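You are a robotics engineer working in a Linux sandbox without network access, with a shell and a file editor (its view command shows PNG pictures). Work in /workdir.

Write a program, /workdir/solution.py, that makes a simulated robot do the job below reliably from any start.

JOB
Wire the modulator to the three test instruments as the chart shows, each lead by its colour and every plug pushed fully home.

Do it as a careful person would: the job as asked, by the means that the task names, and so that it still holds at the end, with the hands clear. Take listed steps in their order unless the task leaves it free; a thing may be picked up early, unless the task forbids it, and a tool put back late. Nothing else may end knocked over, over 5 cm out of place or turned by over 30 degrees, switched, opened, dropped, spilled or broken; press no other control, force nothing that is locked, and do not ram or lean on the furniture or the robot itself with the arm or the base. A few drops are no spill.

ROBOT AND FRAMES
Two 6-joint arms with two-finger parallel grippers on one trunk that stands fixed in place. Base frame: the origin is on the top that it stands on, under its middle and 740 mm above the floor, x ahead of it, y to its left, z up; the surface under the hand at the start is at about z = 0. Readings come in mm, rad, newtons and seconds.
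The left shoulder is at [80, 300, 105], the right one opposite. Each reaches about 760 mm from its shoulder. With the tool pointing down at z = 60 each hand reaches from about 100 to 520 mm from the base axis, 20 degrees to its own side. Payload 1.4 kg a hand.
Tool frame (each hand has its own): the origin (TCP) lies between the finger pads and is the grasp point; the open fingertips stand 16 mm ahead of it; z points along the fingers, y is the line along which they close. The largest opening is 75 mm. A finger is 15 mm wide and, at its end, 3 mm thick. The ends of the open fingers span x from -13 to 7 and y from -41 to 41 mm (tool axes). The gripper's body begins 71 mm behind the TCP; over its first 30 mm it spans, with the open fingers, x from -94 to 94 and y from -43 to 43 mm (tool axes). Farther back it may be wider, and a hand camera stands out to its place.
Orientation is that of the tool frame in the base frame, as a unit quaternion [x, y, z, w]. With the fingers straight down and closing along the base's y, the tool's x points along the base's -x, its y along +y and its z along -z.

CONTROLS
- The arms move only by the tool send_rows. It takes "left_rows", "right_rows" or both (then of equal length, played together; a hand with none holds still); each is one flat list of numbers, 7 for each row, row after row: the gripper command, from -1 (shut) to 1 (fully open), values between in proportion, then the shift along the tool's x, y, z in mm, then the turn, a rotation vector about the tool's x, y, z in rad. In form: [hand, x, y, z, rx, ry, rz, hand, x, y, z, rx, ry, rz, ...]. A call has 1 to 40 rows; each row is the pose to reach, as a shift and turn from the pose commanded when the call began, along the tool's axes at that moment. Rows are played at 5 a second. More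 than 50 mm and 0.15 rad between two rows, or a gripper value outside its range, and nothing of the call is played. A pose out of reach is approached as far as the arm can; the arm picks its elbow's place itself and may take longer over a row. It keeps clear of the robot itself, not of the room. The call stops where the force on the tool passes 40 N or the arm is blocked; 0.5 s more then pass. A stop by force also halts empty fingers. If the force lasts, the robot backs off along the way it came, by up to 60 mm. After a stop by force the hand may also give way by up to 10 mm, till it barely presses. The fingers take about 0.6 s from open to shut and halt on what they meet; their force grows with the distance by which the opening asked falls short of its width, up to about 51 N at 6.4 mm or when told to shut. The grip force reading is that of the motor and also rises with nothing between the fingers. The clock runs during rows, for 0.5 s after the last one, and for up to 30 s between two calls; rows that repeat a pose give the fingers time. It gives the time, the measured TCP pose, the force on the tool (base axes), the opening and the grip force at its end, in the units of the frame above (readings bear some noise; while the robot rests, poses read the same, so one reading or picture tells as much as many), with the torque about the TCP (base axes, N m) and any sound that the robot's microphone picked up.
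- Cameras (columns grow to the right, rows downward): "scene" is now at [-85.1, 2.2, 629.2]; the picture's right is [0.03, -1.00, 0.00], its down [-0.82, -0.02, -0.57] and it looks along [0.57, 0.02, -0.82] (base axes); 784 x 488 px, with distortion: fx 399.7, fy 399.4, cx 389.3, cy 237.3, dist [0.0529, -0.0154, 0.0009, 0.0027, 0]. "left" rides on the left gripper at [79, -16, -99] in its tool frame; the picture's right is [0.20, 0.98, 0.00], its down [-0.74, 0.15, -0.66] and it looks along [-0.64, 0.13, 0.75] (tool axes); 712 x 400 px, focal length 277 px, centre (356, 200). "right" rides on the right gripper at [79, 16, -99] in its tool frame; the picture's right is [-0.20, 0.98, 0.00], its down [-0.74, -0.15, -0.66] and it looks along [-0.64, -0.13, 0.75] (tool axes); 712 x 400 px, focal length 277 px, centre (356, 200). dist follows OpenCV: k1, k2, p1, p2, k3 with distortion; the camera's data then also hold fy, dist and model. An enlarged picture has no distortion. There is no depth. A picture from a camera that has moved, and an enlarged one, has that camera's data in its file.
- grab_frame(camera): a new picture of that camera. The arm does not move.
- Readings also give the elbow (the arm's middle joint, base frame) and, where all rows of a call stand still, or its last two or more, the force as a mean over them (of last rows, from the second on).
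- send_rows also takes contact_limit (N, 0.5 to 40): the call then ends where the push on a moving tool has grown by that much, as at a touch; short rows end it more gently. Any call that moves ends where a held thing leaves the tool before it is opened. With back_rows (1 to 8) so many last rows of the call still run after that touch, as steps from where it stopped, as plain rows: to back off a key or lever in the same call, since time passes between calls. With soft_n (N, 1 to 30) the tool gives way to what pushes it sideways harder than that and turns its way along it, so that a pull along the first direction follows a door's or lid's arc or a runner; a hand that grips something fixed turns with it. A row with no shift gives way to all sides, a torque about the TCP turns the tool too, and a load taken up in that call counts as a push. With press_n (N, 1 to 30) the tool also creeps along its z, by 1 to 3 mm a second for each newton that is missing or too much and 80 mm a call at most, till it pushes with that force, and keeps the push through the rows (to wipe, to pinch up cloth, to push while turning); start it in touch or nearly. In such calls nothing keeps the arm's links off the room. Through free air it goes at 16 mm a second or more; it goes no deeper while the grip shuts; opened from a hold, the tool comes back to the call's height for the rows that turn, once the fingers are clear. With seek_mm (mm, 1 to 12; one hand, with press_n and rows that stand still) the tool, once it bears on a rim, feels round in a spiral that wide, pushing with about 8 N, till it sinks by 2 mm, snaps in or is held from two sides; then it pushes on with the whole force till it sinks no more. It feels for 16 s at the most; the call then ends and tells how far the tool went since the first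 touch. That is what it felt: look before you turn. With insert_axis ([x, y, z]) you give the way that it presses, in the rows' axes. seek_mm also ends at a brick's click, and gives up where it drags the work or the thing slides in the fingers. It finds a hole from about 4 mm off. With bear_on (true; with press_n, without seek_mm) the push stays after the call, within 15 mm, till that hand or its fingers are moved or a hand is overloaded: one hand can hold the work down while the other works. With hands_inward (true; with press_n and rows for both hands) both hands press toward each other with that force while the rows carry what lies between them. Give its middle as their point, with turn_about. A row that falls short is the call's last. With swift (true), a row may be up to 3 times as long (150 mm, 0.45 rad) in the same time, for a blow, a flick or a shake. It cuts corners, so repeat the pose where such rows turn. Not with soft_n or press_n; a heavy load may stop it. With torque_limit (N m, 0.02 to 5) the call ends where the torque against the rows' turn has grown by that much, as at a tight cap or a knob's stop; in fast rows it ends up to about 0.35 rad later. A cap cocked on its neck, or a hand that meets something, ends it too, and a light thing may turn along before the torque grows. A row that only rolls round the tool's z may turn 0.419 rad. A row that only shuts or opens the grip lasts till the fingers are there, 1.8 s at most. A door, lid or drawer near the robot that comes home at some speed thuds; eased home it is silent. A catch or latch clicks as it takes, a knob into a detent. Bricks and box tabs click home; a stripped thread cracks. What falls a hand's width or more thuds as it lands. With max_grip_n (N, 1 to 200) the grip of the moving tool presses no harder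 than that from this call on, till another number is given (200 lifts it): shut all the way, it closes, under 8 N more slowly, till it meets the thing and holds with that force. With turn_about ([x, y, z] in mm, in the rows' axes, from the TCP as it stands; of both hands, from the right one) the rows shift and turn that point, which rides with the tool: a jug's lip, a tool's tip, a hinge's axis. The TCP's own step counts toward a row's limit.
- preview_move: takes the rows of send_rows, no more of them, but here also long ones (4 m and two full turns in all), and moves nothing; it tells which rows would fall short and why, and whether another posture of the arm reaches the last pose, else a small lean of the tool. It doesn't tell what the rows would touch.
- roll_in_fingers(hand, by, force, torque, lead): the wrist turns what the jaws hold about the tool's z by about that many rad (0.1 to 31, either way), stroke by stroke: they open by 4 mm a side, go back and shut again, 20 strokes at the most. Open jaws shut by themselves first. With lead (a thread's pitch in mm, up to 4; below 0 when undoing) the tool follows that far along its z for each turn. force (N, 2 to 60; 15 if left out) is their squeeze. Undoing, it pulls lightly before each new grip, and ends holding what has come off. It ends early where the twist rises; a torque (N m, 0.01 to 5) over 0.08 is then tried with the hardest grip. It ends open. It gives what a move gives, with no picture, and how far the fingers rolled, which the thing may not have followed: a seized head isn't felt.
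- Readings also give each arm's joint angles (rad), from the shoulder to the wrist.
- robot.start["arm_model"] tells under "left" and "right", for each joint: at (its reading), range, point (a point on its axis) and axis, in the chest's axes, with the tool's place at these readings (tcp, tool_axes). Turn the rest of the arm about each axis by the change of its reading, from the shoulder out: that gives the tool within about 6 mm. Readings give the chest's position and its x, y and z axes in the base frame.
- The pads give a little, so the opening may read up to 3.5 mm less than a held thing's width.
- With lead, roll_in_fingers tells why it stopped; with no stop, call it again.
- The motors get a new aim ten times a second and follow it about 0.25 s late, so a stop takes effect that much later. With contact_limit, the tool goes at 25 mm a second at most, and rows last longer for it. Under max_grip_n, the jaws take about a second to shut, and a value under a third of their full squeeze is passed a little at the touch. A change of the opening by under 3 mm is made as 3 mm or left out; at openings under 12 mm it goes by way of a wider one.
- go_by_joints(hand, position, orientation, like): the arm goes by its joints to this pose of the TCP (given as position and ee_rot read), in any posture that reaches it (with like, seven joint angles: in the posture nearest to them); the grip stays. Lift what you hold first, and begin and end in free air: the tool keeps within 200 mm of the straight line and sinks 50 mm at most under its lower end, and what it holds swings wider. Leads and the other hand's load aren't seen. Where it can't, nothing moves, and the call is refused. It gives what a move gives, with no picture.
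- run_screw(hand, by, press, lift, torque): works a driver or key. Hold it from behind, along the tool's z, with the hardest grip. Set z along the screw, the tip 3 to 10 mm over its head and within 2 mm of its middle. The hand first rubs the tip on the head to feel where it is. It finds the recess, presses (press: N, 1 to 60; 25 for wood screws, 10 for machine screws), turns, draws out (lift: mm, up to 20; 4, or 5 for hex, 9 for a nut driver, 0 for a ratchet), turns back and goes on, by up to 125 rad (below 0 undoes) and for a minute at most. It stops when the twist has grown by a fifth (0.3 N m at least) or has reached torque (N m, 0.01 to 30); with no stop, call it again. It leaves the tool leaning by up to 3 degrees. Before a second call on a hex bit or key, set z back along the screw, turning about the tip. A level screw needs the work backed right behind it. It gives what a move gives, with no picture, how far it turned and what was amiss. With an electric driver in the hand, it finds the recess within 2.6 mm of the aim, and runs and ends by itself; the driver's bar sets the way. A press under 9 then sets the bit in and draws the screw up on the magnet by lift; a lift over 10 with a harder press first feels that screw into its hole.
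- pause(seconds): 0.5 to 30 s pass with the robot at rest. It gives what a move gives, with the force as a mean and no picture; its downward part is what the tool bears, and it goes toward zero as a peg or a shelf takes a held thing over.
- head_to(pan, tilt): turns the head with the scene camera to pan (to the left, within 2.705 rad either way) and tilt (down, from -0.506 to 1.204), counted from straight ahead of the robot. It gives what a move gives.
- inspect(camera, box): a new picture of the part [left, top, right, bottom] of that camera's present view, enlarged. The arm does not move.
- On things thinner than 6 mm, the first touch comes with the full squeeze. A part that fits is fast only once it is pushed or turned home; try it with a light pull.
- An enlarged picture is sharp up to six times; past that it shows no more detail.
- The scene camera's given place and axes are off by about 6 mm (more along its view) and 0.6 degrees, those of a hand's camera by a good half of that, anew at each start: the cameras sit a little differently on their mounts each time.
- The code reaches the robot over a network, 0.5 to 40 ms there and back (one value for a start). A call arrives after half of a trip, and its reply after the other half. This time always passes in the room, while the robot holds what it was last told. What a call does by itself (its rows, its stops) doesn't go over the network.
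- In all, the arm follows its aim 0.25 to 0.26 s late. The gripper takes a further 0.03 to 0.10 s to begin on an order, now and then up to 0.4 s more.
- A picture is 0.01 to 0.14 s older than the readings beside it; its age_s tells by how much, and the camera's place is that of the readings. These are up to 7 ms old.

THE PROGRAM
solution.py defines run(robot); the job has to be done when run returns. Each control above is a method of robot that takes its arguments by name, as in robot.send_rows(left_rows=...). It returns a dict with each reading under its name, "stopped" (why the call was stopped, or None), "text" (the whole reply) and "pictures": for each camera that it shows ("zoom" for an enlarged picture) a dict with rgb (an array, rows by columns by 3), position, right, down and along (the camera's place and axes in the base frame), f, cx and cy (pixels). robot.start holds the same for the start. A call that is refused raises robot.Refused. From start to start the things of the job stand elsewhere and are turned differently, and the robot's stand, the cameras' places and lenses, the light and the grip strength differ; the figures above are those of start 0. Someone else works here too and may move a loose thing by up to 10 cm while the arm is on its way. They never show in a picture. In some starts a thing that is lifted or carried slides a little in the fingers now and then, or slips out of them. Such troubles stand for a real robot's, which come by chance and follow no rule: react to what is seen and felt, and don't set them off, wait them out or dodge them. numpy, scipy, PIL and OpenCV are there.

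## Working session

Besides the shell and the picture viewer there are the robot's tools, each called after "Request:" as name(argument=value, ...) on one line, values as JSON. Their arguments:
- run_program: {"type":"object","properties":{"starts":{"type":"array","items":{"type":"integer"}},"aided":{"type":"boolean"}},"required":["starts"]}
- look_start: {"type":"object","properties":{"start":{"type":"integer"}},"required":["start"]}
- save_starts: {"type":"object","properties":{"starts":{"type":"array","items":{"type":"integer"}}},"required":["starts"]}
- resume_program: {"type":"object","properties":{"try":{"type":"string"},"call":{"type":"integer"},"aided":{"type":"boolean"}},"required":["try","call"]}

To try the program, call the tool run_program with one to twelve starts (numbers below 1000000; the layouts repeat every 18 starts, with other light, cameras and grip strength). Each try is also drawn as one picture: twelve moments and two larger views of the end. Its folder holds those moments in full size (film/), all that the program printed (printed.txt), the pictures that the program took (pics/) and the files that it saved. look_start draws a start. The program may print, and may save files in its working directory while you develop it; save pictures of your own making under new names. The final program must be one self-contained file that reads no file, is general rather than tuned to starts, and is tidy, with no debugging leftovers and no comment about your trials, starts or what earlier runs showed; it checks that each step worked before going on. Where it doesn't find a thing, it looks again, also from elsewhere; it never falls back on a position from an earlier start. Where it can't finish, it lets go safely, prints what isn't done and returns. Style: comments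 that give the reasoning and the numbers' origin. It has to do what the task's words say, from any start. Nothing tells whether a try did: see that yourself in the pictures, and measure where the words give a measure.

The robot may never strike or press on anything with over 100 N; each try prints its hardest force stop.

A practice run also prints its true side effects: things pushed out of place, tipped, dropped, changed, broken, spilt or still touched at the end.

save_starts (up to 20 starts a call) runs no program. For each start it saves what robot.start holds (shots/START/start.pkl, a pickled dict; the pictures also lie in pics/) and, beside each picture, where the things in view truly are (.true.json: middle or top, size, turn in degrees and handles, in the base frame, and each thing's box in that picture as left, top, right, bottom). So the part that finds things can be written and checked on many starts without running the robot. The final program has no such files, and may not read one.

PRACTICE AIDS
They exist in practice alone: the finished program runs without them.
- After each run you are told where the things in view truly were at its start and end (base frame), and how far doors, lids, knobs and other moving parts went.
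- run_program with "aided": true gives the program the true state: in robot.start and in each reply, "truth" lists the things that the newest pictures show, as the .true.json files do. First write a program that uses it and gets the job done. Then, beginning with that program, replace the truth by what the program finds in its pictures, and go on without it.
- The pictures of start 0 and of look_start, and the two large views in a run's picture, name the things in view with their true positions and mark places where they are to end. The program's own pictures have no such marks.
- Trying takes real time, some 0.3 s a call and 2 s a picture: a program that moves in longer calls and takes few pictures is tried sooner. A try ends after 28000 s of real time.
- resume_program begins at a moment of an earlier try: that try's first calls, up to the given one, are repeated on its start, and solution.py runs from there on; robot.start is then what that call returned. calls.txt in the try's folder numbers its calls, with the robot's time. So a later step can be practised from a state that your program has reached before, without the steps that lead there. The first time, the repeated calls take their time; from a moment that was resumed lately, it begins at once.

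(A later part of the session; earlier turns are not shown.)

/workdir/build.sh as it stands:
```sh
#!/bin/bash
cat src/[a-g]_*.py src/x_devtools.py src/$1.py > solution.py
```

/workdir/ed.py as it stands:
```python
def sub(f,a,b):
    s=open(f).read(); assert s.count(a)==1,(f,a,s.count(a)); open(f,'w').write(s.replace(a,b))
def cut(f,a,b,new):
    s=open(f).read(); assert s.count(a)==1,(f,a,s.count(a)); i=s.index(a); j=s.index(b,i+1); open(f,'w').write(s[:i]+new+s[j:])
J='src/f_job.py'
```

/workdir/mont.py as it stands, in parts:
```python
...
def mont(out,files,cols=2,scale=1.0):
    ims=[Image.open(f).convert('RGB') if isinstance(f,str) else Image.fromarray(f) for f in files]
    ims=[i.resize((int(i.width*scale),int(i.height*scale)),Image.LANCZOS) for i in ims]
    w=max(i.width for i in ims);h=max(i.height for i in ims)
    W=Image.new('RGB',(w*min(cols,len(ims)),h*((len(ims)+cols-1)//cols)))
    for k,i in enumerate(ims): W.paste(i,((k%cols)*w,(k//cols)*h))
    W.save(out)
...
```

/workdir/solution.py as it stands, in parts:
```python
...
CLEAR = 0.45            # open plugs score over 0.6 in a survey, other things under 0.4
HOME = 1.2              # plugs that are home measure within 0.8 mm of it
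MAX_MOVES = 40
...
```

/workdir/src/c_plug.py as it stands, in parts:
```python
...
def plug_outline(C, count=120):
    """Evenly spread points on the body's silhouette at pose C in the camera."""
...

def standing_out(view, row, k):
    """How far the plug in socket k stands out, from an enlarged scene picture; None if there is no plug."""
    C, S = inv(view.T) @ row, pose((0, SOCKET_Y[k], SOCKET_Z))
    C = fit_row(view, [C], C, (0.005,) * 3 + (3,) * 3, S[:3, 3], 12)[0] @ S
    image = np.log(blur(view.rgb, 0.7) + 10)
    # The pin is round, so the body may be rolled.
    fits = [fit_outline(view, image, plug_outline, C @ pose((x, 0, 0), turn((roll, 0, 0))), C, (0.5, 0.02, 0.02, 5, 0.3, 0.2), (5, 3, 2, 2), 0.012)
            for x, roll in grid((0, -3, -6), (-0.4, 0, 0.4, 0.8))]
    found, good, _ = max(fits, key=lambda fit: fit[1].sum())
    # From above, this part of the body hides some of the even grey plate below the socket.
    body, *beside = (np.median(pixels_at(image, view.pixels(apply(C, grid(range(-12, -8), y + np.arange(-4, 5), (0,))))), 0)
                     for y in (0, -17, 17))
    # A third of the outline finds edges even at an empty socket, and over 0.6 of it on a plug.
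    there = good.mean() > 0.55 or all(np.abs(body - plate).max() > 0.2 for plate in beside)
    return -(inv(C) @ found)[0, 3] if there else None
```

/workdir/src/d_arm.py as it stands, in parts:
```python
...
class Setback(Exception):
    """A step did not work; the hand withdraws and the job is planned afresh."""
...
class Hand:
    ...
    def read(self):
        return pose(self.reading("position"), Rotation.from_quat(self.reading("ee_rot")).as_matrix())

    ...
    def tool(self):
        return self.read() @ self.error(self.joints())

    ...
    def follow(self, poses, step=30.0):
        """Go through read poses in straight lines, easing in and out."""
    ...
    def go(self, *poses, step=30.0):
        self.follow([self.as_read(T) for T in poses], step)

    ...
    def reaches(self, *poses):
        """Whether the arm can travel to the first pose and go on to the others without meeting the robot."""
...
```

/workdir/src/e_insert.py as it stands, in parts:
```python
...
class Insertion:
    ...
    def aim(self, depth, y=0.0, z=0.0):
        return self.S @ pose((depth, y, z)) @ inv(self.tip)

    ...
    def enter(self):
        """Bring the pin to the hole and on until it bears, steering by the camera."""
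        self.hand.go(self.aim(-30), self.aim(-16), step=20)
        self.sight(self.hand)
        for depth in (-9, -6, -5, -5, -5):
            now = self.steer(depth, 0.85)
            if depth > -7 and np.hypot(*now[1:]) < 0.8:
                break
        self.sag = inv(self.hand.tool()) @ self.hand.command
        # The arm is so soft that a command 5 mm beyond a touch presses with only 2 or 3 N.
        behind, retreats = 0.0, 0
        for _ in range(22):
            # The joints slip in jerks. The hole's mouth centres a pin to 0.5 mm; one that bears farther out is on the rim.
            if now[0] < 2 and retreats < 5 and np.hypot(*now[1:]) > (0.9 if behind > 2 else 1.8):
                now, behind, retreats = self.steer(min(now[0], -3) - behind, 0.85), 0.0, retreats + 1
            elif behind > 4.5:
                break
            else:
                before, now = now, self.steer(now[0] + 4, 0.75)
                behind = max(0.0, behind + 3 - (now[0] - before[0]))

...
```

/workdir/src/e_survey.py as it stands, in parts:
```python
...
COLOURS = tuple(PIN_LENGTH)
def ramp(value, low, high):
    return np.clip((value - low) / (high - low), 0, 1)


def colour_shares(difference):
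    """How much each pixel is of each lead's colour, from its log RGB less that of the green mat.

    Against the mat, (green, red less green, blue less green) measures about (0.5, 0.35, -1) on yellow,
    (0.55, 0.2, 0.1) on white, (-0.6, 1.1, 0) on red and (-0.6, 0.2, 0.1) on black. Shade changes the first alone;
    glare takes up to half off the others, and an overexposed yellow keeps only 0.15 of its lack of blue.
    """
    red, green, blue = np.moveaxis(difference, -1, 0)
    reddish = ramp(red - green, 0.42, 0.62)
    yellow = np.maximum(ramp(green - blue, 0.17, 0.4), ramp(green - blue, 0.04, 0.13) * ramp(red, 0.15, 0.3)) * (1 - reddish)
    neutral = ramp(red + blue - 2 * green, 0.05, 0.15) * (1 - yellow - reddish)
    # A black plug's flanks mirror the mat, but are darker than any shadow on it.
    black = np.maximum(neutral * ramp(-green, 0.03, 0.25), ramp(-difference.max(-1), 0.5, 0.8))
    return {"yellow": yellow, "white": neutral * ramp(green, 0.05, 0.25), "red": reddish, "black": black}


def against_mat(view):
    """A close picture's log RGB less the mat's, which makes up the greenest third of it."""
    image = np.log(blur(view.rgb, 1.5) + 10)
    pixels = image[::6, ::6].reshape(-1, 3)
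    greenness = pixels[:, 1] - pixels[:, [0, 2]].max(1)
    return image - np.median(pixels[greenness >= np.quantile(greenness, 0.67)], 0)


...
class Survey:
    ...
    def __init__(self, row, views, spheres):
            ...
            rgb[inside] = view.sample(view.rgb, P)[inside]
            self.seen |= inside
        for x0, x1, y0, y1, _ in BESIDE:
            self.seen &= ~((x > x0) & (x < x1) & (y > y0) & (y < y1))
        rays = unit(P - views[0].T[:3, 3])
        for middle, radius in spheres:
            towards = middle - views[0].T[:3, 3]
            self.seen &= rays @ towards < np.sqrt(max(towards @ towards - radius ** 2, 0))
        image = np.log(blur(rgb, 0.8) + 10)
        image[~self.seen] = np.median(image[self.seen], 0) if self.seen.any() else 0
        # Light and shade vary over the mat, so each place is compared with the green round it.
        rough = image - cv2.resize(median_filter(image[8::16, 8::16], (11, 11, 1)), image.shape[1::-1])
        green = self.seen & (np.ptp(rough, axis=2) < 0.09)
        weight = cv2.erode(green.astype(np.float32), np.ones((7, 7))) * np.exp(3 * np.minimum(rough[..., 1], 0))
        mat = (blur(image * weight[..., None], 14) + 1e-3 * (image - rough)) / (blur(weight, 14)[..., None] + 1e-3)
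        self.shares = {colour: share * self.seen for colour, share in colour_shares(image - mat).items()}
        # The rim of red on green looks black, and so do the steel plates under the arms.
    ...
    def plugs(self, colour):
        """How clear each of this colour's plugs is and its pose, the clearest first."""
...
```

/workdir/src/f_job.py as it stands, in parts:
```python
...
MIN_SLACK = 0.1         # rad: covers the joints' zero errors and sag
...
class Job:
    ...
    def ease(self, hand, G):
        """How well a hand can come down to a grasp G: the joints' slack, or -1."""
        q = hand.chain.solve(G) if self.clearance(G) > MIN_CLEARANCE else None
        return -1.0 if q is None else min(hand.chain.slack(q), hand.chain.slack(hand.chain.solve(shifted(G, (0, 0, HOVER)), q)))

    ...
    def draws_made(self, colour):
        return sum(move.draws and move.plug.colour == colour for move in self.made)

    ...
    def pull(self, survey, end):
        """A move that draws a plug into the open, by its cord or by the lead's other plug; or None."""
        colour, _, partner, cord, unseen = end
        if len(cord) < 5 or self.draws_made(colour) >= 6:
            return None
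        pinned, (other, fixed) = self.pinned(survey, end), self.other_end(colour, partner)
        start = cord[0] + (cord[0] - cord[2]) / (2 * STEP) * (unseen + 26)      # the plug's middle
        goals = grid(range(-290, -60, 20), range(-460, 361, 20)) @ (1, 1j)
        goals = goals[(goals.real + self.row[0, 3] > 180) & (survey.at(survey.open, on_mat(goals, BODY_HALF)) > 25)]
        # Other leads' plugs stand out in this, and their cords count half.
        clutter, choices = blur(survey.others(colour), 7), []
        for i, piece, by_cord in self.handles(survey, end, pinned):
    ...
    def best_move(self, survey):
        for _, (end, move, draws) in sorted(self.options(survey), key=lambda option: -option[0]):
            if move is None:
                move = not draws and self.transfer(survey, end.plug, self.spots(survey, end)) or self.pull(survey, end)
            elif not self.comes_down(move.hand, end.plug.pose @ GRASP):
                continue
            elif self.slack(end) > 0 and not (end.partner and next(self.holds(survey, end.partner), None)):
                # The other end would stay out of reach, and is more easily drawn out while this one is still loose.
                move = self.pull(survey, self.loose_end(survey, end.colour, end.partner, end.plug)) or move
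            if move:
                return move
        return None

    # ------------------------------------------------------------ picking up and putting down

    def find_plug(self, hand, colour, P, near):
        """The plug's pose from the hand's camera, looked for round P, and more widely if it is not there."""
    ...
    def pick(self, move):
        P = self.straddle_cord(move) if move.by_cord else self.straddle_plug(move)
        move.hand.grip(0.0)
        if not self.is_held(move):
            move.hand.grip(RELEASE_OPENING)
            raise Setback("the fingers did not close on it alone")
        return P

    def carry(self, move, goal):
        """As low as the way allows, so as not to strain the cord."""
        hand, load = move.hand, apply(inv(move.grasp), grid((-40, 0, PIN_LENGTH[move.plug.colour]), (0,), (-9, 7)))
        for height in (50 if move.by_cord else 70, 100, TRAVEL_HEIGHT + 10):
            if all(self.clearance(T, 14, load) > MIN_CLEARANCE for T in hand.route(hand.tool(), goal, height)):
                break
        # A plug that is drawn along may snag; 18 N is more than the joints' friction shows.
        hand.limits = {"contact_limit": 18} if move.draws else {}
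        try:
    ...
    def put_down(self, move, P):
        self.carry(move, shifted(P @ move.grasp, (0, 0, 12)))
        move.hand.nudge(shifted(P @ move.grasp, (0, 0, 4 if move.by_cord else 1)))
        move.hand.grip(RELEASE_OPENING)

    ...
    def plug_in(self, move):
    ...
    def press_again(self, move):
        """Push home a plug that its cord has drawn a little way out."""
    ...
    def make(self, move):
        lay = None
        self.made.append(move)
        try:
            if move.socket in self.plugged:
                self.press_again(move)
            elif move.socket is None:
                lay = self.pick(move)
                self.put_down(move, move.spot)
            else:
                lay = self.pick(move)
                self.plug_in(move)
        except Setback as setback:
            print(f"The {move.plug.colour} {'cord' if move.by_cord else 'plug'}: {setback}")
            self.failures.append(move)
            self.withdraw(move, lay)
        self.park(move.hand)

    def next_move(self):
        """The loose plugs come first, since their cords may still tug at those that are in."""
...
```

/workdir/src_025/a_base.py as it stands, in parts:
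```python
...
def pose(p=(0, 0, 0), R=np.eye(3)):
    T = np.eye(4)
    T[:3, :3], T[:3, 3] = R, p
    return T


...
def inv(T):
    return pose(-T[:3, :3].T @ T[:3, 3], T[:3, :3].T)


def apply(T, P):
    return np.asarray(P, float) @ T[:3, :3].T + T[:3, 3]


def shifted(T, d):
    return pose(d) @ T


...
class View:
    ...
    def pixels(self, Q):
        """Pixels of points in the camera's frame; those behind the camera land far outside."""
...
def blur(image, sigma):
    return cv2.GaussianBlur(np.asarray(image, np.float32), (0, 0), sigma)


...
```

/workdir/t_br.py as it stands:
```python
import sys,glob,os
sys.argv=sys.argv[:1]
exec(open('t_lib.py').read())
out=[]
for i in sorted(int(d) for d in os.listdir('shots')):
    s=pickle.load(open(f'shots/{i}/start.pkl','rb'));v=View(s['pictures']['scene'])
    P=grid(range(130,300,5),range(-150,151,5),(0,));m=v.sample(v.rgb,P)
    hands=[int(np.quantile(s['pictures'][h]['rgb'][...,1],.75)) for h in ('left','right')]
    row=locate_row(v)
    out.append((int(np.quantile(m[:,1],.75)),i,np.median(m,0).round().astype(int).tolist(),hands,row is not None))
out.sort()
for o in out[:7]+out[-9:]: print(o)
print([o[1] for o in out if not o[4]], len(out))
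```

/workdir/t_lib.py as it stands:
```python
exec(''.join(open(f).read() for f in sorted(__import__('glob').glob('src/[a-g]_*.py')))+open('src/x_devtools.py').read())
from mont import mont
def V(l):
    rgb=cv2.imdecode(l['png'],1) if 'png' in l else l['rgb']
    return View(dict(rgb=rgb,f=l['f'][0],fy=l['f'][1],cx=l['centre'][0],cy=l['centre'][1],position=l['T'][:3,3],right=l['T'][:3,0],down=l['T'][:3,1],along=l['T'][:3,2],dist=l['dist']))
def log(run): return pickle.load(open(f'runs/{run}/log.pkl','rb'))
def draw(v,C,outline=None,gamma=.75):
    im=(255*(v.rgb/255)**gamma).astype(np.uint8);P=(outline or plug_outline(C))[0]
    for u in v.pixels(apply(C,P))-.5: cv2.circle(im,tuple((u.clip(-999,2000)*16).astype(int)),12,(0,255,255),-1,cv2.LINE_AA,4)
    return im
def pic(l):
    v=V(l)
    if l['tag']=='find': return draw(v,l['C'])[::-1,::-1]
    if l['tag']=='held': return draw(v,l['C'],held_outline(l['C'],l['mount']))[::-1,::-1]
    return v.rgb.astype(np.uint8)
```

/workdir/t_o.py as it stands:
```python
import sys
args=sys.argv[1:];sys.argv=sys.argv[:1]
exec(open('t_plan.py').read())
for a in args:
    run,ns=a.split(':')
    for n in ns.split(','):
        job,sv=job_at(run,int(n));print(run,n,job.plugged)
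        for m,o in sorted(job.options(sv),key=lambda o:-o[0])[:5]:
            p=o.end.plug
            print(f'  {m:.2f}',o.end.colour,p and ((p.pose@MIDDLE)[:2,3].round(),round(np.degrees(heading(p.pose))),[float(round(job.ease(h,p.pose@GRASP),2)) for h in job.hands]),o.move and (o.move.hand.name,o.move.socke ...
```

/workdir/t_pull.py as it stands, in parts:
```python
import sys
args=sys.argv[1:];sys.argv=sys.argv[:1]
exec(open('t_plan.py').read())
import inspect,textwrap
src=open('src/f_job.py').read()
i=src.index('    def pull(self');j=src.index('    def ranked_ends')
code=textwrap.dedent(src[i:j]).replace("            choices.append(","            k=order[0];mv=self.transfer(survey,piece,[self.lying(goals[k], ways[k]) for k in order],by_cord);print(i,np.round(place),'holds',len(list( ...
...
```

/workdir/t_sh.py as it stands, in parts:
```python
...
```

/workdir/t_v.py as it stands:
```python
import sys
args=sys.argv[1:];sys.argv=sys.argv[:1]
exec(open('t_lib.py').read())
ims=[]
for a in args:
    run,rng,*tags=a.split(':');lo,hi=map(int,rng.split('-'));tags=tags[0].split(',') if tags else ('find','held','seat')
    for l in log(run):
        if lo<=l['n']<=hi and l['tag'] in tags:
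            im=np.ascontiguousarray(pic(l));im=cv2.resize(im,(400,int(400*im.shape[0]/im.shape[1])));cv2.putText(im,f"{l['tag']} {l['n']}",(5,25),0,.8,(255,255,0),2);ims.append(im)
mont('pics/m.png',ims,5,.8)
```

```bash
cd /workdir && cat src/a_base.py | sed -n 60,135p; sed -i 's/m=v.sample(v.rgb,P)$/m=v.sample(v.rgb,P[None])[0]/' t_br.py && python3 t_br.py
```

```text
    return np.array(list(product(*ranges)), float)


def leaning(lean):
    """Tool axes with the fingers leaning forward (+x) by this angle from straight down."""
    return turn((0, -lean, 0)) @ np.diag([-1.0, 1.0, -1.0])


# ---------------------------------------------------------------- pictures

class View:
    """A picture with its lens. T is the camera's pose in the base frame, as far as it is known."""

    def __init__(self, picture):
        self.rgb = np.asarray(picture["rgb"], np.float32)
        self.size = np.array(self.rgb.shape[1::-1])
        self.f = np.array([picture["f"], picture.get("fy", picture["f"])], float)
        self.centre = np.array([picture["cx"], picture["cy"]], float)
        self.dist = picture.get("dist")
        axes = np.stack([picture["right"], picture["down"], picture["along"]], 1)
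        self.T = pose(picture["position"], Rotation.from_matrix(axes).as_matrix())

    def pixels(self, Q):
        """Pixels of points in the camera's frame; those behind the camera land far outside."""
        xy = np.clip(Q[..., :2] / np.maximum(Q[..., 2:], 1e-3), -3, 3)
        if self.dist is not None:
            k1, k2, p1, p2, k3 = self.dist
            x, y = xy[..., 0], xy[..., 1]
            r = np.minimum(x * x + y * y, 3.0)
            s = 1 + r * (k1 + r * (k2 + r * k3))
            xy = np.stack([x * s + 2 * p1 * x * y + p2 * (r + 2 * x * x),
                           y * s + p1 * (r + 2 * y * y) + 2 * p2 * x * y], -1)
        return xy * self.f + self.centre

    def project(self, P):
        return self.pixels(apply(inv(self.T), P))

    def inside(self, uv, margin=0):
        return ((uv > margin) & (uv < self.size - margin)).all(-1)

    def box_round(self, uv):
        """The smallest part of the picture, of its own shape, that holds these pixels; sharp to six times."""
        low, high = np.clip(uv.min(0), 0, self.size), np.clip(uv.max(0), 0, self.size)
        half = max(((high - low) / self.size).max(), 1 / 6) * self.size / 2
        middle = np.clip((low + high) / 2, half, self.size - half)
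        return [int(round(v)) for v in (*(middle - half), *(middle + half))]

    def sample(self, image, P):
        """The image at a grid of points in the base frame."""
        uv = (self.project(P) - 0.5).astype(np.float32)
        return cv2.remap(image, uv[..., 0], uv[..., 1], cv2.INTER_LINEAR)


def blur(image, sigma):
    return cv2.GaussianBlur(np.asarray(image, np.float32), (0, 0), sigma)


def edge_frame(view, C, outline):
    """Pixels and picture normals of an outline (points, tangents, bright sides) at pose C in the camera."""
    P, tangent, bright = outline
    uv = view.pixels(apply(C, P))
    d = view.pixels(apply(C, P + 0.1 * tangent)) - uv
    n = unit(np.stack([-d[:, 1], d[:, 0]], 1))
    return uv, n * np.sign(((view.pixels(apply(C, P + 0.1 * bright)) - uv) * n).sum(1))[:, None]


def edge_strength(image, uv, n, s):
    """How steeply the image changes at distances s along each normal.

    In an image of one channel only a rise counts. In a colour image any change does, and neighbouring
    profiles are averaged against the grain.
    """
    along = np.arange(-3, 4, 1.5) if image.ndim == 3 else np.zeros(1)
    at = uv[:, None, None] + s[:, None, None] * n[:, None, None] + along[:, None] * n[:, None, None, ::-1] * (-1, 1) - 0.5
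    profiles = [map_coordinates(channel, [at[..., 1], at[..., 0]], order=1, cval=np.nan).mean(2)
                for channel in np.atleast_3d(image).transpose(2, 0, 1)]
(112, 135, [88, 110, 95], [147, 159], True)
(116, 13, [92, 114, 97], [116, 131], True)
(120, 117, [98, 118, 102], [140, 136], True)
(121, 122, [102, 119, 101], [123, 131], True)
(124, 12, [99, 119, 100], [132, 125], True)
(124, 127, [95, 122, 113], [120, 128], True)
(125, 0, [94, 116, 96], [124, 140], True)
(156, 137, [126, 151, 124], [150, 170], True)
(157, 17, [135, 154, 127], [146, 175], True)
(158, 101, [128, 151, 124], [129, 126], True)
(159, 132, [121, 153, 138], [147, 134], True)
(164, 111, [130, 161, 142], [152, 165], True)
(168, 16, [133, 164, 140], [145, 142], True)
(175, 108, [140, 169, 147], [144, 179], True)
(184, 104, [146, 180, 162], [167, 161], True)
(190, 105, [155, 182, 154], [135, 159], True)
[] 58
```

```bash
cd /workdir && cp -r src src_029 && python3 - <<'EOF'
exec(open('ed.py').read())
S='src/e_survey.py'
sub(S,'''def colour_shares(difference):''','''def log_colours(rgb, sigma):
    """Log RGB. In a bright picture, white and yellow are cut off at 255; they are taken to be a sixth lighter than that."""
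    cut = ramp(rgb, 245, 254)
    return np.log(blur(rgb * (1 + cut * cut[..., :2].min(-1, keepdims=True) / 6), sigma) + 10)


def colour_shares(difference):''')
sub(S,'''    image = np.log(blur(view.rgb, 1.5) + 10)
    pixels''','''    image = log_colours(view.rgb, 1.5)
    pixels''')
sub(S,"image = np.log(blur(rgb, 0.8) + 10)","image = log_colours(rgb, 0.8)")
EOF
cat > t_cmp.py <<'EOF'
import sys,glob
from multiprocessing import Pool
sys.argv=sys.argv[:1]
exec(open('t_lib.py').read())
old={};exec(''.join(open(f).read() for f in sorted(glob.glob('src_029/[a-g]_*.py'))),old)
def one(run):
    L=[l for l in log(run) if l['tag']=='tile'];G=sorted({l['group'] for l in L});res={c:[] for c in COLOURS}
    for g in G[:4]:
        T=[l for l in L if l['group']==g];vs=[V(l) for l in T]
        a,b=(S(T[0]['row'],vs,T[0]['spheres']) for S in (old['Survey'],Survey))
        for c in ('yellow','white'):
            n=2-sum(v==c for v in T[0]['plugged'].values())
            for sv in (a,b): res[c].append(([s for s,_ in sv.plugs(c)]+[0,0,0])[:n+1][::-1])
    s=run
    for c in ('yellow','white'):
        s+=' '+c[0]
        for k in (0,1): s+=f" {min([x[1] for x in res[c][k::2] if len(x)>1]+[9]):.2f}/{max(x[0] for x in res[c][k::2]):.2f}"
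    return s
runs=[r[5:] for r in sorted(glob.glob('runs/02[69]_*'))]
with Pool(8) as p: print('\n'.join(p.map(one,runs)))
EOF
nproc; python3 t_cmp.py; python3 t_sh.py 029_start29:261,393
```

```text
2
026_start13 y 0.96/0.28 0.96/0.28 w 0.80/0.00 0.80/0.00
026_start14 y 0.82/0.47 0.82/0.46 w 0.79/0.00 0.80/0.00
026_start15 y 0.96/0.00 0.96/0.00 w 0.88/0.00 0.91/0.00
026_start16 y 0.97/0.00 0.96/0.00 w 0.40/0.00 0.74/0.00
026_start17 y 0.97/0.00 0.97/0.00 w 0.76/0.00 0.76/0.00
026_start3 y 0.91/0.42 0.91/0.39 w 0.70/0.00 0.75/0.00
026_start4 y 0.97/0.26 0.97/0.26 w 0.90/0.00 0.94/0.00
026_start9 y 0.96/0.00 0.96/0.00 w 0.54/0.00 0.61/0.00
029_start18 y 0.98/0.35 0.98/0.35 w 0.82/0.00 0.82/0.00
029_start19 y 0.98/0.00 0.98/0.00 w 0.00/0.00 0.00/0.00
029_start20 y 0.81/0.23 0.81/0.23 w 0.86/0.00 0.85/0.00
029_start23 y 0.97/0.00 0.97/0.00 w 0.85/0.00 0.83/0.00
029_start24 y 0.90/0.00 0.90/0.00 w 0.81/0.00 0.82/0.00
029_start25 y 0.95/0.00 0.95/0.00 w 0.64/0.00 0.75/0.00
029_start26 y 0.93/0.24 0.93/0.21 w 0.84/0.00 0.84/0.00
029_start27 y 0.98/0.00 0.98/0.00 w 0.82/0.00 0.82/0.00
029_start28 y 0.99/0.00 0.99/0.00 w 0.85/0.00 0.85/0.00
029_start29 y 0.31/0.00 1.00/0.00 w 0.52/0.00 0.83/0.00
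029_start30 y 0.93/0.00 0.93/0.00 w 0.83/0.00 0.83/0.00
029_start34 y 0.98/0.00 0.98/0.00 w 0.79/0.00 0.80/0.00
261 {'yellow': [(np.float64(1.0), [246.0, -134.0])], 'white': [(np.float64(0.79), [147.0, 122.0])], 'red': [(np.float64(0.92), [362.0, -10.0]), (np.float64(0.84), [347.0, -469.0])], 'black': [(np.float64(0.92), [258.0, -447.0]), (np.float64(0.86), [231.0, 9.0]), (np.float64(0.22), [147.0, 340.0])]}
393 {'yellow': [(np.float64(1.0), [246.0, -131.0])], 'white': [(np.float64(0.8), [114.0, 130.0])], 'red': [(np.float64(0.9), [363.0, -9.0]), (np.float64(0.84), [347.0, -469.0])], 'black': [(np.float64(0.95), [231.0, 10.0]), (np.float64(0.91), [258.0, -447.0]), (np.float64(0.22), [147.0, 339.0])]}
```

View /workdir/pics/m.png

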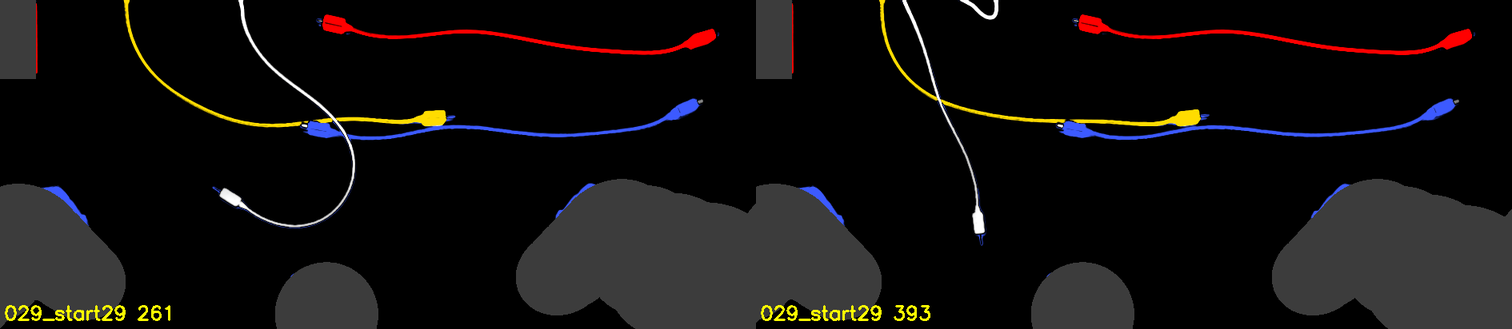

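```bash
cd /workdir && python3 t_pull.py 029_start20:810:black; python3 t_o.py 029_start20:810; python3 t_sh.py 029_start20:810,766; cp pics/m.png pics/m2.png; python3 t_v.py 029_start20:383-420; python3 -c "
import cv2,numpy as np
a,b=cv2.imread('pics/m.png'),cv2.imread('pics/m2.png');w=max(a.shape[1],b.shape[1])
cv2.imwrite('pics/m.png',np.vstack([np.pad(x,((0,0),(0,w-x.shape[1]),(0,0))) for x in (a,b)]))"
```

```text
[403.1 -37.8]
END ((-63.08564073547302+29.050072311101886j), np.complex128(0.8930907766980689+0.4498764992493385j)) 80 0 pinned 260.0
029_start20 810 {2: 'white', 3: 'yellow', 0: 'yellow', 7: 'red', 1: 'white', 5: 'black', 4: 'red'}
  -3.68 black (array([340.,  -9.]), 27, [0.39, 0.85]) None draws
  -6.01 black (array([340.,  -9.]), 27, [0.39, 0.85]) ('right', 8) 
  -7.26 black (array([340.,  -9.]), 27, [0.39, 0.85]) None 
810 {'yellow': [], 'white': [], 'red': [], 'black': [(np.float64(0.31), [340.0, -9.0])]}
766 {'yellow': [], 'white': [], 'red': [(np.float64(0.82), [342.0, -531.0])], 'black': [(np.float64(0.89), [345.0, -6.0])]}
```

View /workdir/pics/m.png

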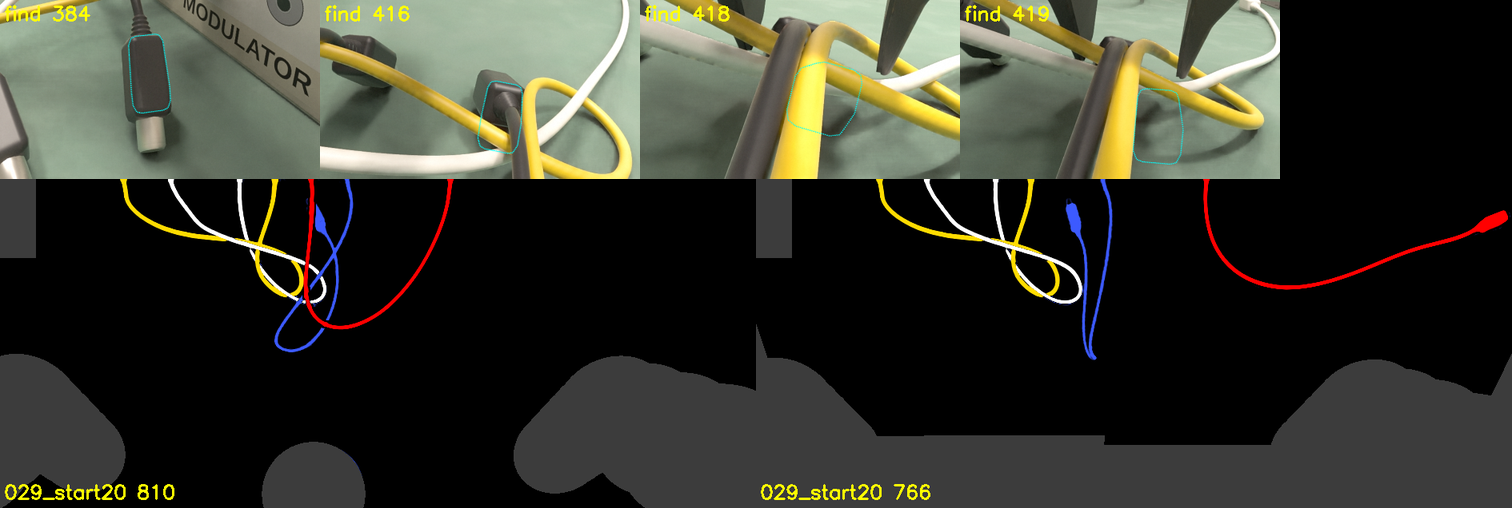

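```bash
cd /workdir && python3 - <<'EOF'
exec(open('ed.py').read())
sub(J,'''            raise Setback("the fingers did not close on it alone")
        return P

    def carry(''','''            raise Setback("the fingers did not close on it alone")
        return P

    def draw_back(self, move):
        """A cord across the plug's nose would be carried off on the pin; 35 mm back, pin and nose are out from under it."""
        hand, back = move.hand, move.plug.pose[:3, :3] @ (-35, 0, 10)
        T = shifted(hand.tool(), back)
        if not move.by_cord and self.ease(hand, T) > MIN_SLACK and hand.reaches(T):
            hand.follow([shifted(hand.command, back)], step=15)

    def carry(''')
sub(J,'''            if move.socket in self.plugged:
                self.press_again(move)
            elif move.socket is None:
                lay = self.pick(move)
                self.put_down(move, move.spot)
            else:
                lay = self.pick(move)
                self.plug_in(move)
''','''            if move.socket in self.plugged:
                self.press_again(move)
            else:
                lay = self.pick(move)
                self.draw_back(move)
                if move.socket is None:
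                    self.put_down(move, move.spot)
                else:
                    self.plug_in(move)
''')
sub(J,'''                return move
        for k, out in self.proud''','''                return move
            if self.failures:
                # Nothing else is left, and what has failed before may work now.
                self.failures.clear()
                return self.next_move()
        for k, out in self.proud''')
sub(J,"self.draws_made(colour) >= 6","self.draws_made(colour) >= 10")
I='src/e_insert.py'
sub(I,'''        self.hand.go(self.aim(-30), self.aim(-16), step=20)
''','''        # From above, so as to pass over a neighbour's cord and not push it ahead.
        self.hand.go(self.aim(-55, z=15), self.aim(-24, z=15), self.aim(-20), self.aim(-16), step=20)
''')
EOF
cat > t_sb.py <<'EOF'
import sys,glob
sys.argv=sys.argv[:1]
exec(open('t_lib.py').read())
src=open('src/c_plug.py').read();code=src[src.index('def standing_out'):].replace('def standing_out','def so').replace("return -(inv(C) @ found)[0, 3] if there else None","return -(inv(C) @ found)[0, 3],found,C,good")
exec(code);ims=[]
for r in sorted(glob.glob('runs/029_*')):
    L=[l for l in log(r[5:]) if l['tag']=='seat' and l['k'] in (5,8) and l['out'] is not None]
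    print(r[9:],[(l['k'],round(l['out'],1)) for l in L][-6:])
    l=max(L,key=lambda l:abs(l['out']),default=None)
    if l and abs(l['out'])>.7:
        v=V(l);o,F,C,good=so(v,l['row'],l['k']);c=v.pixels(apply(C,(-14,0,0))).astype(int)
        im=(255*(v.rgb/255)**.7).astype(np.uint8);z=4;im=cv2.resize(im,None,fx=z,fy=z,interpolation=cv2.INTER_CUBIC)
        for T,col in ((C,(255,0,0)),(F,(0,255,255))):
            for u in v.pixels(apply(T,plug_outline(T)[0]))[::2]: cv2.circle(im,tuple((u*z).astype(int)),1,col,-1)
        im=np.ascontiguousarray(im[max(0,c[1]-55)*z:(c[1]+50)*z,(c[0]-35)*z:(c[0]+35)*z]);cv2.putText(im,f"{r[14:]} {l['k']} {o:.1f}",(5,25),0,.8,(255,255,0),2);ims.append(im)
mont('pics/m.png',ims,6,.9)
EOF
python3 t_sb.py
```

```text
start18 [(5, np.float64(4.1)), (5, np.float64(-1.3)), (5, np.float64(0.3)), (8, np.float64(0.4))]
start19 [(5, np.float64(0.6)), (8, np.float64(0.5))]
start20 []
start23 [(5, np.float64(-1.3)), (5, np.float64(-1.3)), (8, np.float64(0.6))]
start24 [(5, np.float64(0.1)), (8, np.float64(1.3))]
start25 [(5, np.float64(1.2)), (5, np.float64(1.2)), (5, np.float64(1.2)), (5, np.float64(1.2)), (8, np.float64(1.1))]
start26 [(5, np.float64(1.1)), (5, np.float64(1.1)), (8, np.float64(-0.6))]
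start27 [(8, np.float64(0.3)), (5, np.float64(1.1))]
start28 [(5, np.float64(1.2)), (5, np.float64(-0.7)), (8, np.float64(-0.2))]
start29 [(8, np.float64(1.0)), (8, np.float64(0.9))]
start30 [(5, np.float64(1.3)), (5, np.float64(1.3)), (5, np.float64(1.2)), (5, np.float64(1.2)), (5, np.float64(1.3)), (8, np.float64(1.0))]
start34 [(5, np.float64(1.1)), (5, np.float64(1.1)), (5, np.float64(1.1)), (8, np.float64(0.5))]
```

View /workdir/pics/m.png

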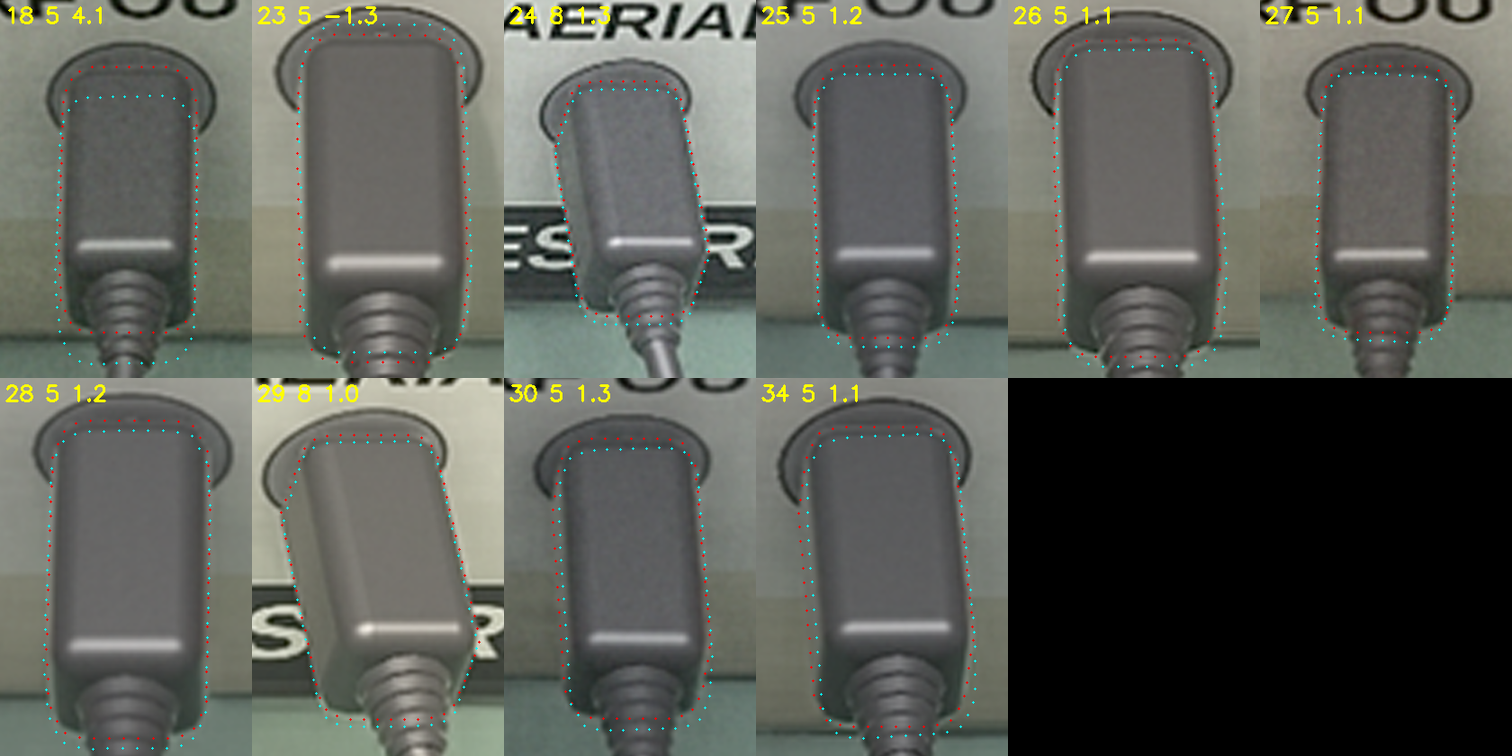

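```bash
cd /workdir && python3 - <<'EOF'
exec(open('ed.py').read())
sub(J,"HOME = 1.2              # plugs that are home measure within 0.8 mm of it","HOME = 1.8              # the seat is measured to 1.3 mm, and a plug that is off its catch stands out by 2.6 or more")
EOF
./build.sh x_dev; python3 -c "import ast;ast.parse(open('solution.py').read())"
```

```text
(no output)
```

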